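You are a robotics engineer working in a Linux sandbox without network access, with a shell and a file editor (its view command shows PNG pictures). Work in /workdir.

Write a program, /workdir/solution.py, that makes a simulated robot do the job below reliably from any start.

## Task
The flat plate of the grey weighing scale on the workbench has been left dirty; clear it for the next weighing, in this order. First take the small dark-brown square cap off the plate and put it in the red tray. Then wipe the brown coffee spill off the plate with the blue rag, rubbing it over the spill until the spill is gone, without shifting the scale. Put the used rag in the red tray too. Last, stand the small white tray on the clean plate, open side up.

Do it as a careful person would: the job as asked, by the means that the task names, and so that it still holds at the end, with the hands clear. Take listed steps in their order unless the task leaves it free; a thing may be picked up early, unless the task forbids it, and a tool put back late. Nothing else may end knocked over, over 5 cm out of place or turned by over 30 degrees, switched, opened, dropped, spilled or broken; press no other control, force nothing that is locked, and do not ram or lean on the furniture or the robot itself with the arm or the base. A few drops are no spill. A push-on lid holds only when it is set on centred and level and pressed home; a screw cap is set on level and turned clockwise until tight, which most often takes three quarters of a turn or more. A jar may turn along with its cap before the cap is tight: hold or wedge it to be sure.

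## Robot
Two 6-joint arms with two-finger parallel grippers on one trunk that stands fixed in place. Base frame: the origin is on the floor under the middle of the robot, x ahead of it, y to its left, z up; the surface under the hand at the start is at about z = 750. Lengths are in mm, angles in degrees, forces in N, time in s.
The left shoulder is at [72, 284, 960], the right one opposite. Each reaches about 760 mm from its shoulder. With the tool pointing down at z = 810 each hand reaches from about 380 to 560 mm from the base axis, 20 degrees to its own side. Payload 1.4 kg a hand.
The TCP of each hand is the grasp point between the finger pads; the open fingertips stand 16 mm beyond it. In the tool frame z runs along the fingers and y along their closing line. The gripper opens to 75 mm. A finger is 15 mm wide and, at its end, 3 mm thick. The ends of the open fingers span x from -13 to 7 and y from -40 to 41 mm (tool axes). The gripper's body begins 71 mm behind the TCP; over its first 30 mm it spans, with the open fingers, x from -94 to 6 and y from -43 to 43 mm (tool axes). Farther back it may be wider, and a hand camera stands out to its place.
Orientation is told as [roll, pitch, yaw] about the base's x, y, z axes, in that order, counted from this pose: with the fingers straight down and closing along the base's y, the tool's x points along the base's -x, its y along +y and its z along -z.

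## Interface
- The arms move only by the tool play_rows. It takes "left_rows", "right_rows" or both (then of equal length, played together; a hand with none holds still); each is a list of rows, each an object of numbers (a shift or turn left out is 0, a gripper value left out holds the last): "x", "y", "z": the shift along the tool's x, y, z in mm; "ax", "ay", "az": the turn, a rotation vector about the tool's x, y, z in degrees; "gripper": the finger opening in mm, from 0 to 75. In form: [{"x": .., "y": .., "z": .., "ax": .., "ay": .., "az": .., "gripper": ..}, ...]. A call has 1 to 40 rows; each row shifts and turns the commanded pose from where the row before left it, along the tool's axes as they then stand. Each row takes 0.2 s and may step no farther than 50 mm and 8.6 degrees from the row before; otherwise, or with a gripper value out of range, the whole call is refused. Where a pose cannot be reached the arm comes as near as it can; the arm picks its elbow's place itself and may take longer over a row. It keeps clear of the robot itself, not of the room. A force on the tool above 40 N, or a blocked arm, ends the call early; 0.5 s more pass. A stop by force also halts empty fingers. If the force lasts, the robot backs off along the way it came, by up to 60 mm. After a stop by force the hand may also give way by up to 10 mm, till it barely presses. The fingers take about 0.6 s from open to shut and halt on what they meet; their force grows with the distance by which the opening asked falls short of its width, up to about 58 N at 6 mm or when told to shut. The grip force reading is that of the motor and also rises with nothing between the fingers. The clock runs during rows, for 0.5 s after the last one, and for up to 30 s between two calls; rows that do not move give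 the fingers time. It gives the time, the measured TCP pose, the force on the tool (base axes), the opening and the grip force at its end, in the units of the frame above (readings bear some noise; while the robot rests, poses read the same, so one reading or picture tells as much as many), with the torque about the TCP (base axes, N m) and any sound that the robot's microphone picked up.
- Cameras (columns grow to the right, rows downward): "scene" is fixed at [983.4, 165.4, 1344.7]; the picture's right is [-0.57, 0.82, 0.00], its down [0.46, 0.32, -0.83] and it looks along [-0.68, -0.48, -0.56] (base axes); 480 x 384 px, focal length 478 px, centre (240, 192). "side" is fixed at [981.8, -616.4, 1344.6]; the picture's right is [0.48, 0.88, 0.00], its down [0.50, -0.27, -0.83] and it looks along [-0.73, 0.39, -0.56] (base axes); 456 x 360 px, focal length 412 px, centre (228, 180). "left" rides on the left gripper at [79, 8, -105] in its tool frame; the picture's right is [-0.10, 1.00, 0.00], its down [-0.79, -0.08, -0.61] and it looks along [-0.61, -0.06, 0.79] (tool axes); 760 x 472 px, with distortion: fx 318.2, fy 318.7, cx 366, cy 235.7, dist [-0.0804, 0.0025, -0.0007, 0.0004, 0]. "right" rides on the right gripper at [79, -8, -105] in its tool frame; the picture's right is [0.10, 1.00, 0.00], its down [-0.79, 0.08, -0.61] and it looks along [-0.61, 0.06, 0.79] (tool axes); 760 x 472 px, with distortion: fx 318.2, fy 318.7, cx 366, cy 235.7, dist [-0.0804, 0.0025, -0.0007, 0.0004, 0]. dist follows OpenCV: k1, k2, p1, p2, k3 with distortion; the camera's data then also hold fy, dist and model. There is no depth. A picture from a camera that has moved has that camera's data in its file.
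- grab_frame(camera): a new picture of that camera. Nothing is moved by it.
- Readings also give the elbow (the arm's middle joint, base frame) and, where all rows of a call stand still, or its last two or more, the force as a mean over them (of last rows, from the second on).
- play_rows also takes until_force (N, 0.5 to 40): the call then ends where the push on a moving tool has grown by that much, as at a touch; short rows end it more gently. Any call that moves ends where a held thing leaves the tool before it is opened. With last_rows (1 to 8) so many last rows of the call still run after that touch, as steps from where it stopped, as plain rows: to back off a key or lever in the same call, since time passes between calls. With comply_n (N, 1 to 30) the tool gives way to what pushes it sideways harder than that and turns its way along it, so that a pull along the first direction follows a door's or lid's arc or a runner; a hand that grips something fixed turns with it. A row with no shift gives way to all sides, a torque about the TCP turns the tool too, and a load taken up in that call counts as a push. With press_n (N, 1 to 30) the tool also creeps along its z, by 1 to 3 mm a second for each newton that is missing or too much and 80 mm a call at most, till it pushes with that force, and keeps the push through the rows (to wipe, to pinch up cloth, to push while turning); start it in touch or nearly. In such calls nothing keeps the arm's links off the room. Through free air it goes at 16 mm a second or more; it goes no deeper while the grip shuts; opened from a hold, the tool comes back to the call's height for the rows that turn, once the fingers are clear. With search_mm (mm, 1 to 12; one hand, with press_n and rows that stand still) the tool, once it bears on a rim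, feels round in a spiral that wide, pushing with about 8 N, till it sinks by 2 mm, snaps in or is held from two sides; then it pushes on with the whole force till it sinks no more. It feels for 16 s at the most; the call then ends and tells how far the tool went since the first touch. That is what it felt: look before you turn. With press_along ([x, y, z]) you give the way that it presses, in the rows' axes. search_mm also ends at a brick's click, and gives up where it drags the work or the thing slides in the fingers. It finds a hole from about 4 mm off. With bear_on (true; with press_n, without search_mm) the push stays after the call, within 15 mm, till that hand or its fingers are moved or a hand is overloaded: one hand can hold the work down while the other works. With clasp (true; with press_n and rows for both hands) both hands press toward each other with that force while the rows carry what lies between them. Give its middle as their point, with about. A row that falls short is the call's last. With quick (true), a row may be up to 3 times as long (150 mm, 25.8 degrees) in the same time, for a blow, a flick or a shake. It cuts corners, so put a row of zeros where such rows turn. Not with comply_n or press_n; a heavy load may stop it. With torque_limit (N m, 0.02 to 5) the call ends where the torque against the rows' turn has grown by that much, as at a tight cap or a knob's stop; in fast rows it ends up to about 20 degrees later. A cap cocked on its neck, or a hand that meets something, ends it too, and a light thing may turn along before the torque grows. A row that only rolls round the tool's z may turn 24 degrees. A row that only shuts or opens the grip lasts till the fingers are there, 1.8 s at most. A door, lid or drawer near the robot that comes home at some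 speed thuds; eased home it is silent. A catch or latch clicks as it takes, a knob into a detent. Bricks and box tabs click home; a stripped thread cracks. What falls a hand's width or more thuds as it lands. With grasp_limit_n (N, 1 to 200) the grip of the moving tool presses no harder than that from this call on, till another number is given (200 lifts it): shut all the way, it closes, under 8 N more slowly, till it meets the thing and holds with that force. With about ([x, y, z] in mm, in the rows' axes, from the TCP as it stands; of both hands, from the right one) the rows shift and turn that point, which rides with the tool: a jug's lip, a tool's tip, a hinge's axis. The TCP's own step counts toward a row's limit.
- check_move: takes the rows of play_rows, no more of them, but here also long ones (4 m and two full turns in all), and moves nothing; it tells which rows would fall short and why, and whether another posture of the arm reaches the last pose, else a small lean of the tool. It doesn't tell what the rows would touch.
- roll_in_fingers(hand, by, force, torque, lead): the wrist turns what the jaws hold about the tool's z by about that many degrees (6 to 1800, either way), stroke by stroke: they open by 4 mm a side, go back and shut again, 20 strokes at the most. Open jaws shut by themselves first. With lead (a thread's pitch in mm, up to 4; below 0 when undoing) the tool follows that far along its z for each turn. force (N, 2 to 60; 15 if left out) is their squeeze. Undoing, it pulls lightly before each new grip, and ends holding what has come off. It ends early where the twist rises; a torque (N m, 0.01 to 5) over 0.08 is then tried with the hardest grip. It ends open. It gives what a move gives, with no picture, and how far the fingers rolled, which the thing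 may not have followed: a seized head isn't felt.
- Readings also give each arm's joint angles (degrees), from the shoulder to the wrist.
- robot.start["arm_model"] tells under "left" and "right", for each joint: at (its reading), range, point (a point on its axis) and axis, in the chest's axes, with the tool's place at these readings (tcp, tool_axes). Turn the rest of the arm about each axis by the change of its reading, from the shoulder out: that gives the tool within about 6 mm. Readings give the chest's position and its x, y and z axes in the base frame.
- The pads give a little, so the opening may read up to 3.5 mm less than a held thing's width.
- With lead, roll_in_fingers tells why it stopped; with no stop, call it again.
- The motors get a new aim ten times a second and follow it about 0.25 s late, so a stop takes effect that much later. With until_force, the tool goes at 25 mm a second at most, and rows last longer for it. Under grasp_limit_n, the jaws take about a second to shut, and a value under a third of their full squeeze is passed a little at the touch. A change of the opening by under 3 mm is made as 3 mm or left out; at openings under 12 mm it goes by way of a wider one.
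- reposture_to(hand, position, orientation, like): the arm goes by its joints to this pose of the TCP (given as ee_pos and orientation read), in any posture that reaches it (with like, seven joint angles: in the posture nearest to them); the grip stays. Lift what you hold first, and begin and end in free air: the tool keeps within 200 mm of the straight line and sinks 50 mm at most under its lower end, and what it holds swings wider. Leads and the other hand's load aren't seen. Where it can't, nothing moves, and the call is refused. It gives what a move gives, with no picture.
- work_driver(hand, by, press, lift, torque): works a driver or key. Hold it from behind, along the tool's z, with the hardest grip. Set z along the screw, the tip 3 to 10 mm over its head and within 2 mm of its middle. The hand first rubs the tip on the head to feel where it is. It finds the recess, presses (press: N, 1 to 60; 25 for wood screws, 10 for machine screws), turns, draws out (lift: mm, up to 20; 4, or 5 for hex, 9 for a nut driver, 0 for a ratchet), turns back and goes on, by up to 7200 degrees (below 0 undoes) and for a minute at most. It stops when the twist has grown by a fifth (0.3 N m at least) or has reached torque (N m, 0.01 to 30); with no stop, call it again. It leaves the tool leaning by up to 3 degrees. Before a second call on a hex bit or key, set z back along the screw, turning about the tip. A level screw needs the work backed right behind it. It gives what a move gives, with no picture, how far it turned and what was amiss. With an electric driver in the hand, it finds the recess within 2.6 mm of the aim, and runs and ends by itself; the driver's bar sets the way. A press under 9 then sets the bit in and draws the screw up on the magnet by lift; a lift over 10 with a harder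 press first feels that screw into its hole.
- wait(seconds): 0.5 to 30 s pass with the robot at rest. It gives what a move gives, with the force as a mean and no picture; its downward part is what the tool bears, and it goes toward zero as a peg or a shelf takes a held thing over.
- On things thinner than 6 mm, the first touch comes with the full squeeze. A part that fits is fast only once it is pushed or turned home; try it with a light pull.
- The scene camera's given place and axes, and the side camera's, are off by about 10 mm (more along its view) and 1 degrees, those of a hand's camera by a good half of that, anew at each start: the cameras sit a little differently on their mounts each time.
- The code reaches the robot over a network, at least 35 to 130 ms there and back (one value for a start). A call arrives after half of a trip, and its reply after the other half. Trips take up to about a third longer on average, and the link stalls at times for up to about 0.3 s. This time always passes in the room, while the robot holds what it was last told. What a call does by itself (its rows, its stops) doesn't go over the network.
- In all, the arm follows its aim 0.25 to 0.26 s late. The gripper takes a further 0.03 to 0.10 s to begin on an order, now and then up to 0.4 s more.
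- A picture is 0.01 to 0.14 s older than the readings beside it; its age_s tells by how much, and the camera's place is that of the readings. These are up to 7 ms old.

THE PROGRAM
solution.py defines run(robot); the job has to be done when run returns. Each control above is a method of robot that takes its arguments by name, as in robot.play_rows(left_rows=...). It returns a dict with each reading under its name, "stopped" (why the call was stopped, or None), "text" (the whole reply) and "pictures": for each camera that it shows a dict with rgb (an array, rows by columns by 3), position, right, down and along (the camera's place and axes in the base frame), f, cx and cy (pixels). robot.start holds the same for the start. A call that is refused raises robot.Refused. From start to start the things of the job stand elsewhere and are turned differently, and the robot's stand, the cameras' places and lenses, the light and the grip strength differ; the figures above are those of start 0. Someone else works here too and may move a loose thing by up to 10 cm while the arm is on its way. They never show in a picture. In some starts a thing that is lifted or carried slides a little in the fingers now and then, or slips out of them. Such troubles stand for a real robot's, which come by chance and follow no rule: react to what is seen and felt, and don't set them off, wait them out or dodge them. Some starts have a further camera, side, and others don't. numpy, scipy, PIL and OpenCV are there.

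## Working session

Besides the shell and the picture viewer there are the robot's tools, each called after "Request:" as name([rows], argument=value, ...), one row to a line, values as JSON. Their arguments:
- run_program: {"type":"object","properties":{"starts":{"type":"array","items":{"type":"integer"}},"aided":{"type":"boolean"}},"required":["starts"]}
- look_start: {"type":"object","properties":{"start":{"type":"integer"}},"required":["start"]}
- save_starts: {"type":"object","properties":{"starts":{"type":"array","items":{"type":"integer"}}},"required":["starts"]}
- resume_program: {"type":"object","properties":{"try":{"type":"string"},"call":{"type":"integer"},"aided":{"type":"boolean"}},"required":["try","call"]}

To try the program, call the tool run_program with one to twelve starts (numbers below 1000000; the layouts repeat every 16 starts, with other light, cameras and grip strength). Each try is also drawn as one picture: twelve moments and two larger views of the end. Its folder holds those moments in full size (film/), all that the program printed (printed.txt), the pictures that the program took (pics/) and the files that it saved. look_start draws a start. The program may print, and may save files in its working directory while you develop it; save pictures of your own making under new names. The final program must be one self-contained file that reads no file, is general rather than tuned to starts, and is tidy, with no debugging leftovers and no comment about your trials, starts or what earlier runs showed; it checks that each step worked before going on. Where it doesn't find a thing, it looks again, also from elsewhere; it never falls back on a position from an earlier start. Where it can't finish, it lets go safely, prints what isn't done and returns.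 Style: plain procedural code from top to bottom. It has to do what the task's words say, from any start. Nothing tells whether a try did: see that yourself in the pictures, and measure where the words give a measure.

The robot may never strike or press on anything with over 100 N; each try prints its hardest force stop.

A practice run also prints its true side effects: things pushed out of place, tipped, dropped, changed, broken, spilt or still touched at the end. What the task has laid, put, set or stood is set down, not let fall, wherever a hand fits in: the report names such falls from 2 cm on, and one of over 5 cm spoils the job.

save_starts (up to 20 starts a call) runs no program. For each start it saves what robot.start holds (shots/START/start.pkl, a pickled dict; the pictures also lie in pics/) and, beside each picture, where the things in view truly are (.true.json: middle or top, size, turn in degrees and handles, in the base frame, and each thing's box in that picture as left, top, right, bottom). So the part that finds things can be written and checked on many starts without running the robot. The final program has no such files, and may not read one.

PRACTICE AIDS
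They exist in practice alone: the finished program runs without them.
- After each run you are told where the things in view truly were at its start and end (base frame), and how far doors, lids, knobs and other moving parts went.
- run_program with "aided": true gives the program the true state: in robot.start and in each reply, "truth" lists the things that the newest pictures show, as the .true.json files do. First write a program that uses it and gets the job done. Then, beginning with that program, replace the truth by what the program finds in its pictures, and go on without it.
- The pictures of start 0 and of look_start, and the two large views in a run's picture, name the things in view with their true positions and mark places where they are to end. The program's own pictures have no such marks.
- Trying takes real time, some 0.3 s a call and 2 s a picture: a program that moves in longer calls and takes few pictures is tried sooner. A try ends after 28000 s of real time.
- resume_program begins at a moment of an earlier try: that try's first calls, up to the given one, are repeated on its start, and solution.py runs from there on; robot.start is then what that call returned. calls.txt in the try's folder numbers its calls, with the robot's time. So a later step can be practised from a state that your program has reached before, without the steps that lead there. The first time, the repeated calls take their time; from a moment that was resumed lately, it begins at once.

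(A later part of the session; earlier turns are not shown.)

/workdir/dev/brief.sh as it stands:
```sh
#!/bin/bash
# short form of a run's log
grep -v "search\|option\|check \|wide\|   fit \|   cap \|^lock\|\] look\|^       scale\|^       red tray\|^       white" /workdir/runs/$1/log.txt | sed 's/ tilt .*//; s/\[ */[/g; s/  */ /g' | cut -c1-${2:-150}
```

Request:
run_program(starts=[100,113,114,103,105,129,107,108,110,111], aided=false)

```text
start 100: the program ran to its end; ended at 245 s after 180 calls; force stops 0; side effects: none; picture: runs/036_start100/film.png
truly, at the start (base frame, mm): square bottle cap middle [394.0, -319.0, 781.0], turned 60.0 degrees; reject tray middle [253.0, -241.0, 767.0], turned 178.0 degrees; cleaning rag middle [258.0, -388.0, 751.0], its own corners [[337.0, -306.0, 751.0], [180.0, -309.0, 751.0], [181.0, -466.0, 753.0], [338.0, -463.0, 751.0]], 100% lying open; weighing tray middle [623.0, -237.0, 760.0], turned 129.0 degrees; kitchen scale pan top [450.0, -338.0, 768.0], turned -180.0 degrees; kitchen scale tare button middle [395.0, -234.0, 769.0], slid to -0.0 (shut 0.0, open 2.0); staking pin middle [139.0, -535.0, 796.0], slid to -0.0 (shut 0.0, open 6.0); kitchen scale middle [450.0, -320.0, 759.0], turned -180.0 degrees; right press trigger middle [73.0, -498.0, 785.0], slid to -0.0 (shut 0.0, open 3.0)
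truly, at the end (base frame, mm): square bottle cap middle [251.0, -207.0, 767.0], turned -176.0 degrees; reject tray middle [253.0, -241.0, 767.0], turned 178.0 degrees; cleaning rag middle [257.0, -247.0, 765.0], its own corners [[231.0, -194.0, 760.0], [229.0, -246.0, 757.0], [323.0, -281.0, 767.0], [316.0, -218.0, 755.0]], 37% lying open; weighing tray middle [454.0, -339.0, 778.0], turned 179.0 degrees; kitchen scale pan top [450.0, -338.0, 768.0], turned -180.0 degrees; kitchen scale tare button middle [395.0, -234.0, 769.0], slid to -0.0 (shut 0.0, open 2.0); kitchen scale middle [450.0, -320.0, 759.0], turned -180.0 degrees; right press trigger middle [73.0, -498.0, 785.0], slid to -0.0 (shut 0.0, open 3.0); middle press air lever middle [682.0, -486.0, 794.0], turned to 0.0 degrees (shut 90.0, open 0.0)
truly, parts that move: kitchen scale tare button slides from 0 (shut) to 2 (open) mm: -0 at the start, -0 to -0 on the way, -0 at the end; staking pin slides from 0 (shut) to 6 (open) mm: -0 at the start, -0 to -0 on the way, -0 at the end; right press trigger slides from 0 (shut) to 3 (open) mm: -0 at the start, -0 to -0 on the way, -0 at the end; middle press air lever turns from 90 (shut) to 0 (open) degrees: 0 at the start, 0 to 0 on the way, 0 at the end; middle press trigger slides from 0 (shut) to 3 (open) mm: -0 at the start, -0 to -0 on the way, -0 at the end
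Done: cap and rag are in the red tray, and the white tray stands on the clean plate.

start 113: the program ran to its end; ended at 303 s after 208 calls; force stops 0; side effects: none; picture: runs/036_start113/film.png
truly, at the start (base frame, mm): square bottle cap middle [205.0, 300.0, 781.0], turned 61.0 degrees; reject tray middle [247.0, 124.0, 767.0], turned -48.0 degrees; cleaning rag middle [375.0, 245.0, 751.0], its own corners [[261.0, 242.0, 751.0], [374.0, 134.0, 751.0], [485.0, 245.0, 753.0], [371.0, 354.0, 751.0]], 100% lying open; weighing tray middle [55.0, 501.0, 760.0], turned -7.0 degrees; kitchen scale pan top [204.0, 345.0, 768.0], turned -45.0 degrees; kitchen scale middle [191.0, 332.0, 759.0], turned -45.0 degrees; kitchen scale tare button middle [169.0, 233.0, 769.0], slid to -0.0 (shut 0.0, open 2.0); right press trigger middle [583.0, 192.0, 785.0], slid to -0.0 (shut 0.0, open 3.0); middle press air lever middle [145.0, 614.0, 794.0], turned to 0.0 degrees (shut 90.0, open 0.0); wand stem middle [483.0, 574.0, 763.0], turned 20.0 degrees; wand stem middle [458.0, 616.0, 763.0], turned -68.0 degrees
truly, at the end (base frame, mm): square bottle cap middle [224.0, 103.0, 767.0], turned 130.0 degrees; reject tray middle [247.0, 124.0, 767.0], turned -48.0 degrees; cleaning rag middle [251.0, 137.0, 769.0], its own corners [[238.0, 187.0, 755.0], [250.0, 91.0, 756.0], [293.0, 123.0, 757.0], [274.0, 135.0, 756.0]], 29% lying open; weighing tray middle [218.0, 344.0, 778.0], turned -91.0 degrees; kitchen scale pan top [204.0, 345.0, 768.0], turned -45.0 degrees; kitchen scale middle [191.0, 332.0, 759.0], turned -45.0 degrees; kitchen scale tare button middle [169.0, 233.0, 769.0], slid to -0.0 (shut 0.0, open 2.0); staking pin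 middle [563.0, 265.0, 796.0], slid to -0.0 (shut 0.0, open 6.0); right press trigger middle [583.0, 192.0, 785.0], slid to -0.0 (shut 0.0, open 3.0); wand stem middle [483.0, 574.0, 763.0], turned 20.0 degrees; staking pin middle [657.0, 170.0, 796.0], slid to -0.0 (shut 0.0, open 6.0); wand stem middle [458.0, 616.0, 763.0], turned -68.0 degrees; parts tray middle [488.0, 615.0, 762.0], turned -48.0 degrees; middle press air lever middle [145.0, 614.0, 794.0], turned to 0.0 degrees (shut 90.0, open 0.0); wand stem middle [452.0, 645.0, 763.0], turned -61.0 degrees; wand stem middle [514.0, 631.0, 763.0], turned 39.0 degrees
truly, parts that move: kitchen scale tare button slides from 0 (shut) to 2 (open) mm: -0 at the start, -0 to -0 on the way, -0 at the end; right press trigger slides from 0 (shut) to 3 (open) mm: -0 at the start, -0 to -0 on the way, -0 at the end; middle press air lever turns from 90 (shut) to 0 (open) degrees: 0 at the start, 0 to 0 on the way, 0 at the end; staking pin slides from 0 (shut) to 6 (open) mm: -0 at the start, -0 to -0 on the way, -0 at the end; middle press trigger slides from 0 (shut) to 3 (open) mm: -0 at the start, -0 to -0 on the way, -0 at the end
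Done: cap and rag are in the red tray, and the white tray stands on the clean plate.

start 114: the program ran to its end; ended at 239 s after 171 calls; force stops 0; side effects: none; picture: runs/036_start114/film.png
truly, at the start (base frame, mm): square bottle cap middle [365.0, -314.0, 781.0], turned -4.0 degrees; reject tray middle [220.0, -235.0, 767.0], turned 180.0 degrees; cleaning rag middle [207.0, -388.0, 751.0], its own corners [[287.0, -306.0, 751.0], [130.0, -309.0, 751.0], [130.0, -466.0, 753.0], [288.0, -463.0, 751.0]], 100% lying open; weighing tray middle [620.0, -405.0, 760.0], turned 49.0 degrees; kitchen scale pan top [400.0, -338.0, 768.0], turned 180.0 degrees; kitchen scale middle [400.0, -320.0, 759.0], turned 180.0 degrees; kitchen scale tare button middle [345.0, -234.0, 769.0], slid to -0.0 (shut 0.0, open 2.0); wand stem middle [364.0, -698.0, 763.0], turned -115.0 degrees; middle press air lever middle [632.0, -487.0, 794.0], turned to 0.0 degrees (shut 90.0, open 0.0); wand stem middle [412.0, -710.0, 763.0], turned 157.0 degrees; parts tray middle [390.0, -730.0, 762.0], turned 177.0 degrees; wand stem middle [436.0, -726.0, 763.0], turned 164.0 degrees; wand stem middle [382.0, -760.0, 763.0], turned -96.0 degrees
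truly, at the end (base frame, mm): square bottle cap middle [244.0, -214.0, 767.0], turned 90.0 degrees; reject tray middle [220.0, -235.0, 767.0], turned 180.0 degrees; cleaning rag middle [222.0, -253.0, 766.0], its own corners [[281.0, -214.0, 755.0], [186.0, -245.0, 758.0], [177.0, -286.0, 760.0], [273.0, -267.0, 755.0]], 30% lying open; weighing tray middle [406.0, -338.0, 778.0], turned 0.0 degrees; kitchen scale pan top [400.0, -338.0, 768.0], turned 180.0 degrees; kitchen scale middle [400.0, -320.0, 759.0], turned 180.0 degrees; kitchen scale tare button middle [345.0, -234.0, 769.0], slid to -0.0 (shut 0.0, open 2.0); wand stem middle [364.0, -698.0, 763.0], turned -115.0 degrees; middle press air lever middle [632.0, -487.0, 794.0], turned to -0.0 degrees (shut 90.0, open 0.0); wand stem middle [412.0, -710.0, 763.0], turned 157.0 degrees; parts tray middle [390.0, -730.0, 762.0], turned 177.0 degrees; wand stem middle [436.0, -726.0, 763.0], turned 164.0 degrees; wand stem middle [382.0, -760.0, 763.0], turned -96.0 degrees; hex key middle [540.0, -720.0, 752.0], turned -100.0 degrees; right press trigger middle [23.0, -498.0, 785.0], slid to -0.0 (shut 0.0, open 3.0); flocked tip middle [222.0, -780.0, 757.0], turned 71.0 degrees
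truly, parts that move: kitchen scale tare button slides from 0 (shut) to 2 (open) mm: -0 at the start, -0 to -0 on the way, -0 at the end; middle press air lever turns from 90 (shut) to 0 (open) degrees: 0 at the start, 0 to 0 on the way, -0 at the end; right press trigger slides from 0 (shut) to 3 (open) mm: -0 at the start, -0 to -0 on the way, -0 at the end; staking pin slides from 0 (shut) to 6 (open) mm: -0 at the start, -0 to -0 on the way, -0 at the end; middle press trigger slides from 0 (shut) to 3 (open) mm: -0 at the start, -0 to -0 on the way, -0 at the end
Done: cap and rag are in the red tray, and the white tray stands on the clean plate.

start 103: the program ran to its end; ended at 250 s after 189 calls; force stops 0; side effects: none; picture: runs/036_start103/film.png
truly, at the start (base frame, mm): square bottle cap middle [400.0, -303.0, 781.0], turned 180.0 degrees; reject tray middle [270.0, -235.0, 767.0], turned -180.0 degrees; cleaning rag middle [258.0, -388.0, 751.0], its own corners [[337.0, -306.0, 751.0], [180.0, -309.0, 751.0], [181.0, -466.0, 753.0], [338.0, -463.0, 751.0]], 100% lying open; weighing tray middle [678.0, -381.0, 760.0], turned -158.0 degrees; kitchen scale pan top [450.0, -338.0, 768.0], turned -180.0 degrees; kitchen scale middle [450.0, -320.0, 759.0], turned -180.0 degrees; kitchen scale tare button middle [395.0, -234.0, 769.0], slid to -0.0 (shut 0.0, open 2.0); right press trigger middle [73.0, -498.0, 785.0], slid to -0.0 (shut 0.0, open 3.0); wand stem middle [414.0, -697.0, 763.0], turned -115.0 degrees; wand stem middle [462.0, -710.0, 763.0], turned 157.0 degrees; parts tray middle [440.0, -730.0, 762.0], turned 177.0 degrees; flocked tip middle [272.0, -780.0, 757.0], turned 71.0 degrees; wand stem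 middle [487.0, -726.0, 763.0], turned 164.0 degrees; wand stem middle [433.0, -760.0, 763.0], turned -96.0 degrees; middle press air lever middle [682.0, -486.0, 794.0], turned to 0.0 degrees (shut 90.0, open 0.0); flocked tip middle [269.0, -796.0, 757.0], turned 43.0 degrees
truly, at the end (base frame, mm): square bottle cap middle [270.0, -209.0, 767.0], turned -90.0 degrees; reject tray middle [270.0, -235.0, 767.0], turned 180.0 degrees; cleaning rag middle [269.0, -246.0, 767.0], its own corners [[330.0, -196.0, 755.0], [238.0, -239.0, 755.0], [199.0, -240.0, 768.0], [323.0, -275.0, 755.0]], 34% lying open; weighing tray middle [452.0, -339.0, 778.0], turned -180.0 degrees; kitchen scale pan top [450.0, -338.0, 768.0], turned -180.0 degrees; kitchen scale middle [450.0, -320.0, 759.0], turned -180.0 degrees; kitchen scale tare button middle [395.0, -234.0, 769.0], slid to -0.0 (shut 0.0, open 2.0); wand stem middle [414.0, -697.0, 763.0], turned -115.0 degrees; middle press air lever middle [682.0, -486.0, 794.0], turned to 0.0 degrees (shut 90.0, open 0.0); wand stem middle [462.0, -710.0, 763.0], turned 157.0 degrees; parts tray middle [440.0, -730.0, 762.0], turned 177.0 degrees; wand stem middle [487.0, -726.0, 763.0], turned 164.0 degrees; wand stem middle [433.0, -760.0, 763.0], turned -96.0 degrees; hex key middle [590.0, -720.0, 752.0], turned -100.0 degrees; right press trigger middle [73.0, -498.0, 785.0], slid to -0.0 (shut 0.0, open 3.0); flocked tip middle [269.0, -796.0, 757.0], turned 43.0 degrees
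truly, parts that move: kitchen scale tare button slides from 0 (shut) to 2 (open) mm: -0 at the start, -0 to -0 on the way, -0 at the end; right press trigger slides from 0 (shut) to 3 (open) mm: -0 at the start, -0 to -0 on the way, -0 at the end; middle press air lever turns from 90 (shut) to 0 (open) degrees: 0 at the start, 0 to 0 on the way, 0 at the end; staking pin slides from 0 (shut) to 6 (open) mm: -0 at the start, -0 to -0 on the way, -0 at the end
Done: cap and rag are in the red tray, and the white tray stands on the clean plate.

start 105: the program ran to its end; ended at 252 s after 184 calls; force stops 0; side effects: none; picture: runs/036_start105/film.png
truly, at the start (base frame, mm): square bottle cap middle [395.0, -302.0, 781.0], turned -150.0 degrees; reject tray middle [270.0, -235.0, 767.0], turned -180.0 degrees; cleaning rag middle [258.0, -388.0, 751.0], its own corners [[337.0, -306.0, 751.0], [180.0, -309.0, 751.0], [181.0, -466.0, 753.0], [338.0, -463.0, 751.0]], 100% lying open; weighing tray middle [652.0, -303.0, 760.0], turned -109.0 degrees; kitchen scale pan top [450.0, -338.0, 768.0], turned -180.0 degrees; staking pin middle [139.0, -535.0, 796.0], slid to -0.0 (shut 0.0, open 6.0); kitchen scale tare button middle [395.0, -234.0, 769.0], slid to -0.0 (shut 0.0, open 2.0); kitchen scale middle [450.0, -320.0, 759.0], turned -180.0 degrees; right press trigger middle [73.0, -498.0, 785.0], slid to -0.0 (shut 0.0, open 3.0); wand stem middle [414.0, -697.0, 763.0], turned -115.0 degrees; wand stem middle [462.0, -710.0, 763.0], turned 157.0 degrees
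truly, at the end (base frame, mm): square bottle cap middle [269.0, -209.0, 767.0], turned -89.0 degrees; reject tray middle [270.0, -235.0, 767.0], turned -180.0 degrees; cleaning rag middle [264.0, -254.0, 766.0], its own corners [[334.0, -254.0, 755.0], [214.0, -255.0, 755.0], [241.0, -283.0, 755.0], [316.0, -259.0, 755.0]], 27% lying open; weighing tray middle [455.0, -342.0, 778.0], turned -180.0 degrees; kitchen scale pan top [450.0, -338.0, 768.0], turned -180.0 degrees; kitchen scale middle [450.0, -320.0, 759.0], turned -180.0 degrees; kitchen scale tare button middle [395.0, -234.0, 769.0], slid to -0.0 (shut 0.0, open 2.0); wand stem middle [414.0, -697.0, 763.0], turned -115.0 degrees; middle press air lever middle [682.0, -486.0, 794.0], turned to 0.0 degrees (shut 90.0, open 0.0); wand stem middle [462.0, -710.0, 763.0], turned 157.0 degrees; parts tray middle [440.0, -730.0, 762.0], turned 177.0 degrees; wand stem middle [487.0, -726.0, 763.0], turned 164.0 degrees; wand stem middle [433.0, -760.0, 763.0], turned -96.0 degrees; hex key middle [590.0, -720.0, 752.0], turned -100.0 degrees; right press trigger middle [73.0, -498.0, 785.0], slid to -0.0 (shut 0.0, open 3.0); flocked tip middle [272.0, -780.0, 757.0], turned 71.0 degrees
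truly, parts that move: staking pin slides from 0 (shut) to 6 (open) mm: -0 at the start, -0 to -0 on the way, -0 at the end; kitchen scale tare button slides from 0 (shut) to 2 (open) mm: -0 at the start, -0 to -0 on the way, -0 at the end; right press trigger slides from 0 (shut) to 3 (open) mm: -0 at the start, -0 to -0 on the way, -0 at the end; middle press air lever turns from 90 (shut) to 0 (open) degrees: 0 at the start, 0 to 0 on the way, 0 at the end
Setback while trying to stand the white tray on the plate: the white tray has moved
Done: cap and rag are in the red tray, and the white tray stands on the clean plate.

start 129: the program ran to its end; ended at 311 s after 219 calls; force stops 0; side effects: none; picture: runs/036_start129/film.png
truly, at the start (base frame, mm): square bottle cap middle [205.0, 300.0, 781.0], turned 61.0 degrees; reject tray middle [247.0, 124.0, 767.0], turned -48.0 degrees; cleaning rag middle [375.0, 245.0, 751.0], its own corners [[261.0, 242.0, 751.0], [374.0, 134.0, 751.0], [485.0, 245.0, 753.0], [371.0, 354.0, 751.0]], 100% lying open; weighing tray middle [55.0, 501.0, 760.0], turned -7.0 degrees; kitchen scale pan top [204.0, 345.0, 768.0], turned -45.0 degrees; kitchen scale middle [191.0, 332.0, 759.0], turned -45.0 degrees; kitchen scale tare button middle [169.0, 233.0, 769.0], slid to -0.0 (shut 0.0, open 2.0); right press trigger middle [583.0, 192.0, 785.0], slid to -0.0 (shut 0.0, open 3.0); middle press air lever middle [145.0, 614.0, 794.0], turned to 0.0 degrees (shut 90.0, open 0.0); wand stem middle [483.0, 574.0, 763.0], turned 20.0 degrees; wand stem middle [458.0, 616.0, 763.0], turned -68.0 degrees; parts tray middle [488.0, 615.0, 762.0], turned -48.0 degrees; wand stem middle [452.0, 645.0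, 763.0], turned -61.0 degrees; wand stem middle [514.0, 631.0, 763.0], turned 39.0 degrees
truly, at the end (base frame, mm): square bottle cap middle [226.0, 105.0, 767.0], turned 131.0 degrees; reject tray middle [246.0, 123.0, 767.0], turned -49.0 degrees; cleaning rag middle [265.0, 136.0, 766.0], its own corners [[220.0, 195.0, 755.0], [282.0, 92.0, 755.0], [294.0, 91.0, 755.0], [265.0, 151.0, 756.0]], 27% lying open; weighing tray middle [219.0, 342.0, 778.0], turned -91.0 degrees; kitchen scale pan top [204.0, 345.0, 768.0], turned -45.0 degrees; kitchen scale middle [191.0, 332.0, 759.0], turned -45.0 degrees; kitchen scale tare button middle [169.0, 233.0, 769.0], slid to -0.0 (shut 0.0, open 2.0); staking pin middle [563.0, 265.0, 796.0], slid to -0.0 (shut 0.0, open 6.0); wand stem middle [483.0, 574.0, 763.0], turned 20.0 degrees; wand stem middle [458.0, 616.0, 763.0], turned -68.0 degrees; right press trigger middle [583.0, 192.0, 785.0], slid to -0.0 (shut 0.0, open 3.0); parts tray middle [488.0, 615.0, 762.0], turned -48.0 degrees; middle press air lever middle [145.0, 614.0, 794.0], turned to 0.0 degrees (shut 90.0, open 0.0); wand stem middle [452.0, 645.0, 763.0], turned -61.0 degrees; wand stem middle [514.0, 631.0, 763.0], turned 39.0 degrees; flocked tip middle [641.0, 532.0, 757.0], turned -154.0 degrees
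truly, parts that move: kitchen scale tare button slides from 0 (shut) to 2 (open) mm: -0 at the start, -0 to -0 on the way, -0 at the end; right press trigger slides from 0 (shut) to 3 (open) mm: -0 at the start, -0 to -0 on the way, -0 at the end; middle press air lever turns from 90 (shut) to 0 (open) degrees: 0 at the start, 0 to 0 on the way, 0 at the end; staking pin slides from 0 (shut) to 6 (open) mm: -0 at the start, -0 to -0 on the way, -0 at the end
Done: cap and rag are in the red tray, and the white tray stands on the clean plate.

start 107: the program ran to its end; ended at 252 s after 187 calls; force stops 0; side effects: none; picture: runs/036_start107/film.png
truly, at the start (base frame, mm): square bottle cap middle [388.0, -317.0, 781.0], turned 87.0 degrees; reject tray middle [270.0, -235.0, 767.0], turned -180.0 degrees; cleaning rag middle [258.0, -388.0, 751.0], its own corners [[337.0, -306.0, 751.0], [180.0, -309.0, 751.0], [181.0, -466.0, 753.0], [338.0, -463.0, 751.0]], 100% lying open; weighing tray middle [623.0, -266.0, 760.0], turned -63.0 degrees; kitchen scale pan top [450.0, -338.0, 768.0], turned -180.0 degrees; kitchen scale tare button middle [395.0, -234.0, 769.0], slid to -0.0 (shut 0.0, open 2.0); kitchen scale middle [450.0, -320.0, 759.0], turned -180.0 degrees; right press trigger middle [73.0, -498.0, 785.0], slid to -0.0 (shut 0.0, open 3.0); wand stem middle [414.0, -697.0, 763.0], turned -115.0 degrees
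truly, at the end (base frame, mm): square bottle cap middle [271.0, -207.0, 767.0], turned 179.0 degrees; reject tray middle [270.0, -235.0, 767.0], turned -180.0 degrees; cleaning rag middle [272.0, -245.0, 766.0], its own corners [[334.0, -210.0, 755.0], [243.0, -229.0, 756.0], [200.0, -249.0, 758.0], [324.0, -245.0, 756.0]], 32% lying open; weighing tray middle [455.0, -340.0, 778.0], turned -88.0 degrees; kitchen scale pan top [450.0, -338.0, 768.0], turned -180.0 degrees; kitchen scale middle [450.0, -320.0, 759.0], turned -180.0 degrees; kitchen scale tare button middle [395.0, -234.0, 769.0], slid to -0.0 (shut 0.0, open 2.0); staking pin middle [139.0, -535.0, 796.0], slid to -0.0 (shut 0.0, open 6.0); right press trigger middle [73.0, -498.0, 785.0], slid to -0.0 (shut 0.0, open 3.0); wand stem middle [414.0, -697.0, 763.0], turned -115.0 degrees; wand stem middle [462.0, -710.0, 763.0], turned 157.0 degrees; parts tray middle [440.0, -730.0, 762.0], turned 177.0 degrees; middle press air lever middle [682.0, -486.0, 794.0], turned to 0.0 degrees (shut 90.0, open 0.0); wand stem middle [487.0, -726.0, 763.0], turned 164.0 degrees; wand stem middle [433.0, -760.0, 763.0], turned -96.0 degrees; flocked tip middle [272.0, -780.0, 757.0], turned 71.0 degrees
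truly, parts that move: kitchen scale tare button slides from 0 (shut) to 2 (open) mm: -0 at the start, -0 to -0 on the way, -0 at the end; right press trigger slides from 0 (shut) to 3 (open) mm: -0 at the start, -0 to -0 on the way, -0 at the end; staking pin slides from 0 (shut) to 6 (open) mm: -0 at the start, -0 to -0 on the way, -0 at the end; middle press air lever turns from 90 (shut) to 0 (open) degrees: 0 at the start, 0 to 0 on the way, 0 at the end; middle press trigger slides from 0 (shut) to 3 (open) mm: -0 at the start, -0 to -0 on the way, -0 at the end
Done: cap and rag are in the red tray, and the white tray stands on the clean plate.

start 108: the program ran to its end; ended at 296 s after 231 calls; force stops 0; side effects: none; picture: runs/036_start108/film.png
truly, at the start (base frame, mm): square bottle cap middle [388.0, -297.0, 781.0], turned 20.0 degrees; reject tray middle [270.0, -235.0, 767.0], turned -180.0 degrees; cleaning rag middle [258.0, -388.0, 751.0], its own corners [[337.0, -306.0, 751.0], [180.0, -309.0, 751.0], [181.0, -466.0, 753.0], [338.0, -463.0, 751.0]], 100% lying open; weighing tray middle [640.0, -360.0, 760.0], turned -6.0 degrees; kitchen scale pan top [450.0, -338.0, 768.0], turned -180.0 degrees; kitchen scale tare button middle [395.0, -234.0, 769.0], slid to -0.0 (shut 0.0, open 2.0); kitchen scale middle [450.0, -320.0, 759.0], turned -180.0 degrees; staking pin middle [139.0, -535.0, 796.0], slid to -0.0 (shut 0.0, open 6.0); right press trigger middle [73.0, -498.0, 785.0], slid to -0.0 (shut 0.0, open 3.0)
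truly, at the end (base frame, mm): square bottle cap middle [271.0, -206.0, 767.0], turned 92.0 degrees; reject tray middle [270.0, -235.0, 767.0], turned -180.0 degrees; cleaning rag middle [272.0, -237.0, 767.0], its own corners [[326.0, -184.0, 755.0], [229.0, -205.0, 755.0], [205.0, -280.0, 758.0], [327.0, -282.0, 756.0]], 46% lying open; weighing tray middle [450.0, -337.0, 778.0], turned 0.0 degrees; kitchen scale pan top [450.0, -338.0, 768.0], turned -180.0 degrees; kitchen scale tare button middle [395.0, -234.0, 769.0], slid to -0.0 (shut 0.0, open 2.0); kitchen scale middle [450.0, -320.0, 759.0], turned -180.0 degrees; right press trigger middle [73.0, -498.0, 785.0], slid to -0.0 (shut 0.0, open 3.0); middle press air lever middle [682.0, -486.0, 794.0], turned to 0.0 degrees (shut 90.0, open 0.0)
truly, parts that move: kitchen scale tare button slides from 0 (shut) to 2 (open) mm: -0 at the start, -0 to -0 on the way, -0 at the end; staking pin slides from 0 (shut) to 6 (open) mm: -0 at the start, -0 to -0 on the way, -0 at the end; right press trigger slides from 0 (shut) to 3 (open) mm: -0 at the start, -0 to -0 on the way, -0 at the end; middle press air lever turns from 90 (shut) to 0 (open) degrees: 0 at the start, 0 to 0 on the way, 0 at the end
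Setback while trying to stand the white tray on the plate: stopped in row 4 (right hand): the held thing left the tool; the commanded pose is now the measured one
Setback while trying to stand the white tray on the plate: the white tray has gone
Setback while trying to stand the white tray on the plate: stopped in row 4 (right hand): the held thing left the tool; the commanded pose is now the measured one
Done: cap and rag are in the red tray, and the white tray stands on the clean plate.

start 110: the program ran to its end; ended at 239 s after 180 calls; force stops 0; side effects: none; picture: runs/036_start110/film.png
truly, at the start (base frame, mm): square bottle cap middle [400.0, -283.0, 781.0], turned -39.0 degrees; reject tray middle [270.0, -235.0, 767.0], turned -180.0 degrees; cleaning rag middle [258.0, -388.0, 751.0], its own corners [[337.0, -306.0, 751.0], [180.0, -309.0, 751.0], [181.0, -466.0, 753.0], [338.0, -463.0, 751.0]], 100% lying open; weighing tray middle [619.0, -220.0, 760.0], turned 58.0 degrees; kitchen scale pan top [450.0, -338.0, 768.0], turned -180.0 degrees; kitchen scale tare button middle [395.0, -234.0, 769.0], slid to -0.0 (shut 0.0, open 2.0); kitchen scale middle [450.0, -320.0, 759.0], turned -180.0 degrees; staking pin middle [139.0, -535.0, 796.0], slid to -0.0 (shut 0.0, open 6.0); right press trigger middle [73.0, -498.0, 785.0], slid to -0.0 (shut 0.0, open 3.0)
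truly, at the end (base frame, mm): square bottle cap middle [272.0, -210.0, 767.0], turned 91.0 degrees; reject tray middle [270.0, -235.0, 767.0], turned -180.0 degrees; cleaning rag middle [274.0, -250.0, 770.0], its own corners [[355.0, -210.0, 788.0], [229.0, -228.0, 758.0], [233.0, -286.0, 756.0], [335.0, -247.0, 755.0]], 34% lying open; weighing tray middle [460.0, -341.0, 778.0], turned 1.0 degrees; kitchen scale pan top [450.0, -338.0, 768.0], turned -180.0 degrees; kitchen scale middle [450.0, -320.0, 759.0], turned -180.0 degrees; kitchen scale tare button middle [395.0, -234.0, 769.0], slid to -0.0 (shut 0.0, open 2.0); staking pin middle [139.0, -535.0, 796.0], slid to -0.0 (shut 0.0, open 6.0); right press trigger middle [73.0, -498.0, 785.0], slid to -0.0 (shut 0.0, open 3.0); wand stem middle [414.0, -697.0, 763.0], turned -115.0 degrees; wand stem middle [462.0, -710.0, 763.0], turned 157.0 degrees; parts tray middle [440.0, -730.0, 762.0], turned 177.0 degrees; middle press air lever middle [682.0, -486.0, 794.0], turned to 0.0 degrees (shut 90.0, open 0.0); wand stem middle [487.0, -726.0, 763.0], turned 164.0 degrees; flocked tip middle [272.0, -780.0, 757.0], turned 71.0 degrees; wand stem middle [433.0, -760.0, 763.0], turned -96.0 degrees
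truly, parts that move: kitchen scale tare button slides from 0 (shut) to 2 (open) mm: -0 at the start, -0 to -0 on the way, -0 at the end; staking pin slides from 0 (shut) to 6 (open) mm: -0 at the start, -0 to -0 on the way, -0 at the end; right press trigger slides from 0 (shut) to 3 (open) mm: -0 at the start, -0 to -0 on the way, -0 at the end; middle press air lever turns from 90 (shut) to 0 (open) degrees: 0 at the start, 0 to 0 on the way, 0 at the end
Done: cap and rag are in the red tray, and the white tray stands on the clean plate.

start 111: the program ran to its end; ended at 264 s after 195 calls; force stops 0; side effects: none; picture: runs/036_start111/film.png
truly, at the start (base frame, mm): square bottle cap middle [387.0, -297.0, 781.0], turned 114.0 degrees; reject tray middle [270.0, -235.0, 767.0], turned 180.0 degrees; cleaning rag middle [257.0, -388.0, 751.0], its own corners [[337.0, -306.0, 751.0], [180.0, -309.0, 751.0], [180.0, -466.0, 753.0], [338.0, -463.0, 751.0]], 100% lying open; weighing tray middle [698.0, -220.0, 760.0], turned -158.0 degrees; kitchen scale pan top [450.0, -338.0, 768.0], turned 180.0 degrees; kitchen scale middle [450.0, -320.0, 759.0], turned 180.0 degrees; kitchen scale tare button middle [395.0, -234.0, 769.0], slid to -0.0 (shut 0.0, open 2.0); right press trigger middle [73.0, -498.0, 785.0], slid to -0.0 (shut 0.0, open 3.0); wand stem middle [414.0, -698.0, 763.0], turned -115.0 degrees; wand stem middle [462.0, -710.0, 763.0], turned 157.0 degrees; parts tray middle [440.0, -730.0, 762.0], turned 177.0 degrees
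truly, at the end (base frame, mm): square bottle cap middle [268.0, -207.0, 767.0], turned 180.0 degrees; reject tray middle [270.0, -235.0, 767.0], turned 180.0 degrees; cleaning rag middle [271.0, -248.0, 767.0], its own corners [[217.0, -270.0, 757.0], [249.0, -275.0, 755.0], [331.0, -283.0, 755.0], [327.0, -236.0, 758.0]], 35% lying open; weighing tray middle [450.0, -339.0, 778.0], turned -179.0 degrees; kitchen scale pan top [450.0, -338.0, 768.0], turned 180.0 degrees; kitchen scale middle [450.0, -320.0, 759.0], turned 180.0 degrees; kitchen scale tare button middle [395.0, -234.0, 769.0], slid to -0.0 (shut 0.0, open 2.0); wand stem middle [414.0, -698.0, 763.0], turned -115.0 degrees; wand stem middle [462.0, -710.0, 763.0], turned 157.0 degrees; parts tray middle [440.0, -730.0, 762.0], turned 177.0 degrees; right press trigger middle [73.0, -498.0, 785.0], slid to -0.0 (shut 0.0, open 3.0); wand stem middle [486.0, -726.0, 763.0], turned 164.0 degrees; middle press air lever middle [682.0, -487.0, 794.0], turned to 0.0 degrees (shut 90.0, open 0.0); wand stem middle [432.0, -760.0, 763.0], turned -96.0 degrees; flocked tip middle [272.0, -780.0, 757.0], turned 71.0 degrees; hex key middle [590.0, -720.0, 752.0], turned -100.0 degrees
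truly, parts that move: kitchen scale tare button slides from 0 (shut) to 2 (open) mm: -0 at the start, -0 to -0 on the way, -0 at the end; right press trigger slides from 0 (shut) to 3 (open) mm: -0 at the start, -0 to -0 on the way, -0 at the end; middle press air lever turns from 90 (shut) to 0 (open) degrees: 0 at the start, 0 to 0 on the way, 0 at the end; staking pin slides from 0 (shut) to 6 (open) mm: -0 at the start, -0 to -0 on the way, -0 at the end; middle press trigger slides from 0 (shut) to 3 (open) mm: -0 at the start, -0 to -0 on the way, -0 at the end
Setback while trying to stand the white tray on the plate: the white tray is not in the fingers as it should be
While drawing back: stopped in row 1 (right hand): the held thing left the tool; the commanded pose is now the measured one
Done: cap and rag are in the red tray, and the white tray stands on the clean plate.
```

```bash
cd /workdir
dev/brief.sh 036_start108 170 | sed -n '/stand the white/,$p' | grep -v "close in\|approach" | head -70; echo; dev/brief.sh 036_start111 170 | sed -n '/stand the white/,$p' | grep -v "close in\|approach" | head -50
```

```text
===== stand the white tray on the plate
 [147] 208.1 move [432.6 -336.7 899.8] [0.3 -0.1 -0.3 0. ] off F [0.7, 0.7, -0.5] gap 29.9 0.0 
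 [150] 211.4 move [555.5 -317.4 856.8] [-4.8 1.2 -26.2 -0.3] off [-2.2 -5. -13.7] F [-4.3, 0.3, 1.2] gap 29.9 0.0 
 [151] 212.4 move [583.8 -318. 833.6] [-4.9 0.2 -32.3 -0.1] off [-0.4 1.1 -4.7] F [-2.4, -0.9, 2.1] gap 29.9 0.0 
 [153] 213.9 move [582.8 -316.1 829. ] [-5. 0.1 -32. -0. ] off [-0.2 0.4 -0.1] F [3.4, -0.7, 0.7] gap 29.9 0.1 
 [154] 215.1 move [596.5 -317.9 794.1] [-5.1 -0.1 -31.2 0. ] off [4.9 -0.1 4.4] F [-8.9, -0.6, 2.1] gap 29.9 0.0 
 [155] 215.8 move [603.1 -318.4 797.7] [-5.1 -0.3 -32.3 0.1] off [-1.8 0.4 0.9] F [-8.7, -0.4, 0.1] gap 29.9 0.1 
 [157] 217.6 move [617.5 -320.4 775.4] [-5.3 -0.3 -32. 0.1] off [0.1 0.5 -1.7] F [-9.5, 1.0, 0.4] gap 29.9 0.0 
 [159] 220.4 move [619.7 -319.3 775.6] [-5.2 -0.2 -32.3 0.1] off F [10.2, 0.1, 1.6] gap 1.9 34.7 
 [160] 221.6 move [608.2 -320.3 797.7] [-5.5 -0.5 -29.7 0.1] off [9.1 -0.9 22. ] F [3.8, 0.1, -3.1] gap 1.9 34.9 
 [161] 222.5 move [616.7 -320.9 819.7] [-5.5 -0.1 -31.4 0. ] off [0.6 -0.3 0. ] F [-0.7, -0.3, -2.8] gap 1.9 34.9 
 in hand 0.88 [2.3 0.1 0.7 -0.3 -0.5 -0.8]
 [164] 226.1 move [558.7 -313.9 831.4] [-4.3 0.1 -32.9 -0. ] off [-6.2 2. -10.9] F [1.3, 0.0, -0.2] gap 0.8 0.2 stopped in row 4 (right hand): the held thing left the too
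!!!!! stopped in row 4 (right hand): the held thing left the tool; the commanded pose is now the measured one
 [165] 227.1 move [558.6 -314.3 831.3] [-4.3 0.1 -32.9 -0. ] off F [-0.3, -0.2, 0.0] gap 20.8 0.1 
 [166] 228.0 move [548.2 -314.4 849.4] [-4.3 0.1 -33.1 -0. ] off [-3.1 1.5 2.9] F [5.3, 0.7, -1.9] gap 20.8 0.0 
 [167] 229.2 move [524.3 -310.9 886.8] [-4.5 0.1 -33.1 -0. ] off [-0.9 0.2 -0.9] F [4.7, -0.2, -0.4] gap 20.8 0.0 
 [168] 230.4 move [520.8 -311.1 885.3] [-4.4 0.1 -32.3 -0. ] off F [3.8, 0.0, 0.5] gap 74.6 0.1 
 [169] 231.2 move [520.7 -311. 885.3] [-4.4 0.1 -32.3 -0. ] off F [4.5, 0.9, -0.4] gap 74.6 0.0 
===== stand the white tray on the plate
 [171] 233.2 move [520.2 -311.7 884.8] [-4.5 -0.1 -32.2 0. ] off F [0.9, -1.5, -0.4] gap 29.8 0.0 
 [174] 235.8 move [542.1 -303.3 850.4] [-3.5 -1. -18.4 0.2] off [0.4 -0.6 -2.4] F [-6.8, 0.2, 0.0] gap 29.8 0.1 
 [176] 237.6 move [556.3 -304.5 847.2] [-2.4 -1. -17.1 0.2] off [-1.6 -0.7 0.7] F [-4.6, -0.3, 0.3] gap 29.8 0.0 
 [177] 238.8 move [563.6 -306.1 813.9] [-2.7 -0.9 -16.7 0.1] off [1.7 -0.2 -0.1] F [-13.2, 0.8, 0.4] gap 29.8 0.1 
 [179] 240.8 move [570. -307.5 786.6] [-2.6 -0.7 -16.4 0.1] off [2.8 -0.2 -0.5] F [-8.5, 0.4, 0.6] gap 29.8 0.0 
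!!!!! the white tray has gone
 [181] 243.7 move [557.1 -305.6 828.8] [-2.6 -0.6 -16.6 0.1] off [-2.6 0.8 10.4] F [11.1, -0.5, -0.4] gap 29.8 0.0 
 [182] 244.5 move [551.7 -304.4 836.9] [-2.6 -0.7 -15.7 0.1] off [2.8 -0.3 2.2] F [-4.9, -0.3, -1.9] gap 29.8 0.1 
 [183] 245.4 move [552.7 -304.4 840.2] [-2.6 -0.5 -15.7 0.1] off F [-2.9, -0.1, -2.0] gap 75.0 0.1 
===== stand the white tray on the plate
 [185] 247.3 move [552.4 -304.7 840.1] [-2.6 -0.6 -15.9 0.1] off F [1.4, -0.3, -1.0] gap 30.2 0.1 
 [188] 249.4 move [531.8 -303.4 850.3] [-2.7 -0.5 -16.7 0.1] off [-3.8 -0.1 -0. ] F [12.8, -0.6, -1.0] gap 30.2 0.0 
 [190] 251.1 move [533.9 -304.3 853.8] [-3. -0.3 -17.1 0.1] off [2.9 -0.1 -3.4] F [-2.7, -1.0, -1.0] gap 30.2 0.1 
 [191] 251.9 move [539.2 -304. 857.5] [-3.1 -0.4 -17.3 0.1] off [-2.3 -0.4 -7. ] F [-9.2, -0.4, -0.5] gap 30.2 0.0 
 [192] 252.7 move [538.7 -304.4 853.9] [-3. -0.6 -17.2 0.1] off [-1.9 0.1 -3.5] F [-2.7, -0.2, 1.6] gap 30.2 0.0 
 [193] 253.4 move [535.8 -304.7 846.2] [-3. -0.9 -15.9 0.1] off [1. 0.3 4.3] F [-3.9, 0.2, -0.1] gap 30.2 0.0 
 [194] 254.2 move [536. -304.5 846.4] [-3. -0.9 -16. 0.1] off [0.9 0.1 4.1] F [-1.3, -1.0, -0.6] gap 30.2 0.0 
 [195] 255.4 move [544.3 -304.9 819.5] [-3. -0.6 -16.2 0.1] off [2.8 -0.4 -3.3] F [-4.9, 0.0, 0.1] gap 30.2 0.0 
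 [196] 256.2 move [548.6 -306.1 818.8] [-3. -0.6 -17.1 0.1] off [-1.6 0.7 -2.6] F [-7.1, 0.0, 1.1] gap 30.2 0.1 
 [197] 257.0 move [548.8 -305. 816. ] [-3. -0.4 -17.1 0.1] off [-1.7 -0.3 0.2] F [-10.6, 0.7, 0.5] gap 30.2 0.1 
 [199] 259.0 move [552.1 -305. 788.3] [-2.7 -0.6 -15.9 0.1] off [3.1 -1.6 0.1] F [-4.3, 0.0, 2.0] gap 30.2 0.1 
 [200] 259.7 move [557.3 -306.3 787.5] [-2.8 -0.5 -16.5 0.1] off [-2.1 -0.2 0.9] F [-7.6, 0.0, 0.7] gap 30.2 0.1 
 [202] 261.6 move [552.7 -305.7 786.7] [-0.5 -0.3 -17.6 0. ] off [-8.3 -0.4 2. ] F [12.5, 0.4, -0.2] gap 30.2 0.2 
 [203] 262.4 move [545.1 -306.4 787.5] [-0.6 -0.3 -16.8 0. ] off [-0.7 0.3 1.2] F [7.6, 0.3, -0.9] gap 30.2 0.3 
 [204] 264.5 move [542.4 -307.1 788.3] [-0.6 -0.3 -16.5 0. ] off F [4.5, 0.7, 1.7] gap 2.4 35.0 
 [205] 265.7 move [532. -307.2 806.4] [-0.7 -0.3 -13.7 0. ] off [12.5 0.8 16.2] F [-0.6, 0.7, -2.3] gap 2.6 35.1 
 [206] 266.6 move [542.5 -306.3 823.9] [-1. -0.2 -15.8 0. ] off [1.9 -0.1 -1.2] F [-1.5, -0.2, -3.2] gap 2.6 34.7 
 in hand 0.83 [-6.7 1.5 3.4 0.7 6.7 -0.5]
 [209] 269.9 move [485.5 -304.3 830.5] [-0.9 0.6 -23.1 -0.1] off [-5.9 0.3 -9.9] F [5.7, -0.4, -1.3] gap 2.6 34.8 
 [210] 272.2 move [420.1 -301.5 821.8] [-0.1 1. -29.7 -0.3] off [-2.9 -0.4 -4.2] F [1.1, -0.3, -0.1] gap 0.0 43.8 stopped in row 4 (right hand): the held thing left the t
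!!!!! stopped in row 4 (right hand): the held thing left the tool; the commanded pose is now the measured one
 [211] 273.1 move [420.1 -301.3 821.7] [-0.1 1. -29.7 -0.3] off F [-0.1, -0.4, -0.7] gap 20.0 0.0 
 [212] 274.1 move [410.9 -301.2 844. ] [-0.2 1. -30. -0.3] off [-3.2 -0.4 -0.6] F [3.1, 0.5, -1.0] gap 20.0 0.1 
 [213] 275.3 move [385.8 -301.1 877. ] [-0.2 1. -29.4 -0.3] off [2.1 -1. 1.2] F [1.0, 1.0, -1.3] gap 20.0 0.1 
 [214] 276.5 move [385.4 -300.9 876.9] [-0.2 1. -29.3 -0.3] off F [0.1, -0.3, -1.4] gap 75.0 0.1 
 [215] 277.2 move [385.4 -301. 876.9] [-0.2 1. -29.3 -0.3] off F [1.0, -0.2, -1.5] gap 75.0 0.0 
===== stand the white tray on the plate
 [218] 280.3 move [288.6 -289.2 947.2] [11.4 0.9 -4.4 -0. ] off [2.6 1.7 2.6] F [0.3, -0.3, -2.1] gap 75.0 0.1 
 [219] 281.3 move [266.9 -285.3 969.1] [14.1 -0.1 -0.2 0. ] off [0.7 -0.5 0.9] F [-2.4, -1.5, -4.2] gap 75.0 0.0 
 [223] 288.0 move [371.7 -229.6 921.8] [-5.1 -0.8 -2. 0. ] off [-0.2 1.5 -6. ] F [-4.7, -2.1, -1.1] gap 75.0 0.0 
 [224] 289.4 move [419.4 -187.2 891.7] [-15.6 0.2 -0.3 -0. ] off [-0.2 -1.3 -1.7] F [-8.0, -3.9, -1.4] gap 75.0 0.0 
 [228] 294.0 move [366.1 -279.8 941.6] [-5.9 -0.1 -12.9 0. ] off [-2.3 -1.1 2. ] F [3.8, 0.6, -0.3] gap 75.0 0.0 
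 [229] 295.3 move [330.3 -317.8 974. ] [0.3 -0.9 -20.3 0.2] off [-2. 2.7 -4. ] F [2.4, 1.6, 1.0] gap 75.0 0.1 
 [230] 296.1 move [325.7 -315.3 968.6] [-0. -0.1 -19.5 0. ] off [2.5 0.2 1.4] F [4.4, -0.1, 1.4] gap 75.0 0.0 

===== stand the white tray on the plate
 [134] 197.6 move [425.3 -341.6 898.3] [0.4 -1.5 -0.1 0. ] off F [-3.7, -0.3, -0.7] gap 30.1 0.0 
 [137] 201.2 move [531. -284.6 859.3] [11.1 -1.3 -18.2 0.2] off [0. 0.7 -0.8] F [-7.4, -0.7, -0.7] gap 30.1 0.0 
 [138] 203.1 move [603.7 -221.2 828.5] [20.1 -0.7 -32.1 0.2] off [-0.5 0.6 0.3] F [-8.7, -0.9, 1.2] gap 30.1 0.0 
 [140] 204.9 move [606.1 -209.7 828. ] [14.6 -0.3 -32.3 0.1] off [0.4 -0.4 0.8] F [-12.0, -2.4, 0.8] gap 30.1 0.0 
 [141] 206.1 move [625.2 -201.6 800.2] [13.5 -0.1 -32.3 0. ] off [-1.3 -1.1 -1.8] F [-13.2, -2.7, 1.5] gap 30.1 0.1 
 [143] 208.2 move [638.3 -196.3 773.7] [12.1 0.1 -32.1 -0. ] off [-0.3 0.2 -0.1] F [-13.6, -2.9, 1.2] gap 30.1 0.0 
 [145] 210.6 move [641.6 -196.3 775.5] [11.9 -0.2 -32.4 0.1] off F [-6.9, -1.2, 1.4] gap 2.2 51.0 
 [146] 211.8 move [629.3 -197.5 793.9] [12.2 0.5 -29.3 -0.1] off [10.3 1. 25.7] F [0.2, 0.3, -3.6] gap 2.2 50.5 
 [147] 212.8 move [641.4 -196.1 821.8] [12.2 0. -32.2 -0. ] off [-1.7 -0.4 -2.2] F [8.5, 1.3, -1.9] gap 3.7 2.2 
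 in hand 0.29 [-7.8 0.6 -0.1 -0.1 -3. 1.2]
!!!!! the white tray is not in the fingers as it should be
 [150] 215.8 move [642.2 -195.5 824.1] [12.4 -0. -32.5 0. ] off [-3.4 -1.3 -2.3] F [-0.4, 0.4, -2.7] gap 0.0 22.3 stopped in row 1 (right hand): the held thing left the t
 [151] 216.8 move [641.4 -196.1 823.1] [12.2 0. -32.2 -0. ] off F [0.5, 0.1, 0.0] gap 20.0 0.1 
 [152] 217.8 move [628.8 -199.9 837.9] [12.2 0.1 -31.7 -0. ] off [0.3 -1.3 6.4] F [11.6, 1.6, -1.0] gap 20.0 0.1 
 [153] 218.6 move [629. -200.7 842.2] [12.6 -0. -32. 0. ] off [0.1 -0.5 2. ] F [3.5, 0.4, -0.3] gap 20.0 0.1 
 [154] 219.8 move [612.2 -209. 882.1] [13. -0.2 -32.9 0.1] off [-2.8 -0.3 -4. ] F [8.7, 1.9, -0.6] gap 20.0 0.0 
 [155] 221.1 move [609.8 -209.8 880.9] [13. -0.1 -32.7 0. ] off F [4.6, 0.6, -0.1] gap 75.0 0.0 
 [156] 221.9 move [609.8 -209.8 880.9] [13. -0.1 -32.7 0. ] off F [3.9, 1.7, -1.3] gap 75.0 0.0 
===== stand the white tray on the plate
 [158] 223.8 move [608.7 -210. 880.8] [12.9 0.1 -32.4 -0. ] off F [0.1, 0.7, -0.5] gap 30.2 0.0 
 [161] 226.4 move [595.7 -217. 829.4] [13.9 0.3 -31.9 -0.1] off [1. 0.6 -0.6] F [5.6, 0.4, 0.6] gap 30.2 0.1 
 [163] 228.4 move [613.8 -211. 807. ] [13.6 -0.4 -32.6 0.1] off [0.9 2.1 -8.5] F [-9.2, -1.6, 1.8] gap 30.2 0.1 
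 [164] 229.2 move [618.1 -210.4 800.6] [13.7 -0.3 -32.4 0.1] off [-3.4 1.4 -2.1] F [-5.2, -2.5, 0.9] gap 30.2 0.0 
 [165] 230.0 move [617.2 -207.6 799.4] [13.1 -0. -32.4 0. ] off [-2.5 -1.4 -0.9] F [-0.6, 0.3, 1.0] gap 30.2 0.1 
 [166] 230.8 move [612.8 -208.4 794.6] [13.1 0.2 -31.6 -0.1] off [1.9 -0.5 3.9] F [-0.7, -0.5, 0.5] gap 30.2 0.0 
 [167] 231.6 move [612.9 -208.7 794.9] [13.5 -0.1 -31.6 0. ] off [1.8 -0.2 3.6] F [-1.4, 0.4, -0.2] gap 30.2 0.0 
 [169] 233.5 move [631.5 -201.9 781.4] [13.1 -0.4 -32.7 0.1] off [-2.2 0.5 -7.7] F [-13.6, -2.5, 1.8] gap 30.2 0.0 
 [170] 234.3 move [630.1 -201.4 775. ] [12.6 -0. -32.2 0. ] off [-0.8 0.1 -1.3] F [-0.9, -1.1, 1.7] gap 30.2 0.1 
 [172] 236.8 move [631.6 -201. 775.7] [12.3 -0.1 -32.6 0. ] off F [3.2, -0.3, 1.8] gap 2.1 51.2 
 [173] 238.0 move [619.9 -203.5 792.7] [13.1 0.7 -28.8 -0.2] off [11.2 1.2 27. ] F [-4.4, -1.2, -2.8] gap 2.1 50.8 
 [174] 239.0 move [632.6 -200.8 822.8] [13.4 -0.2 -32.3 0. ] off [-1.5 -1.5 -3.1] F [11.8, 1.4, -2.1] gap 2.1 50.6 
 in hand 0.95 [0.3 -0.4 -0.2 0.1 -0.1 1.5]
 [177] 242.3 move [578.5 -231.6 827.7] [10.9 -0.2 -32.4 0.1] off [-1.4 -1.5 -5.6] F [7.6, 1.1, -1.9] gap 2.1 50.9 
 [178] 243.7 move [519.5 -259.6 823.4] [7.3 -0.4 -31.8 0.1] off [0.6 -0.8 -1.9] F [6.6, 1.2, -1.5] gap 2.1 51.4 
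 [179] 245.1 move [462.1 -281.6 822.1] [3.9 -0.5 -32.5 0.2] off [-0.3 -1. -1.2] F [5.1, 0.1, -2.2] gap 2.1 51.4 
 [180] 246.6 move [401.7 -300.4 821.6] [0.9 -1. -32.3 0.3] off [0.8 0.5 -1.3] F [3.3, 0.3, -1.9] gap 2.1 51.4 
 in hand 0.86 [-0.6 0.6 0.4 -0.3 2.5 0.4]
 [183] 250.4 move [401.5 -300.3 820.2] [0.8 -1.2 -34.5 0.4] off [0.2 -0.3 0.1] F [3.4, 1.4, -2.0] gap 2.1 51.2 
 [184] 251.4 move [405.3 -300.8 809.8] [0.7 -1.1 -35.9 0.4] off [-3.6 0.2 -5.5] F [0.8, 1.1, 1.7] gap 2.1 51.3 
 [185] 252.2 move [401.9 -301.3 804.2] [0.9 -1.2 -35. 0.4] off [-0.2 0.6 0. ] F [0.9, 0.7, 1.4] gap 2.1 51.2 
 [186] 254.0 move [407.8 -301.6 792.7] [0.9 -1.2 -36.1 0.4] off F [-3.1, 1.4, 6.5] gap 2.1 50.6 press 
 [187] 255.8 move [412.3 -301.4 792.8] [0.8 -1.2 -37.3 0.4] off F [0.6, 0.5, 5.4] gap 2.1 50.8 press 
 [188] 256.8 move [408.3 -301.1 788.3] [0.8 -1.2 -36.5 0.4] off F [-0.8, 0.4, 1.9] gap 26.1 0.0 
 [189] 257.9 move [392.2 -301.1 803.6] [0.9 -1.3 -35.7 0.4] off [1.2 0.3 4.7] F [3.8, -0.1, -2.1] gap 26.1 0.1 
 [190] 259.1 move [369.3 -301.8 841.4] [0.8 -1.6 -36.5 0.5] off [0.2 1.4 -1. ] F [4.6, 0.1, -1.7] gap 26.1 0.0 
 [191] 260.1 move [367.4 -302.1 839.6] [0.9 -1.5 -36.2 0.5] off F [2.9, -0.8, -1.8] gap 75.0 0.1 
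 [193] 262.9 move [375.6 -429.7 882.8] [20. 0.6 -23.8 -0.1] off [1.7 -2.9 -2.8] F [-3.2, 2.1, -0.7] gap 75.0 0.1 
 [194] 263.9 move [370.8 -465.4 891.7] [25.2 0.5 -20. -0.1] off [0.2 -1.8 -1.7] F [-5.6, 5.0, -1.9] gap 75.0 0.1 
```

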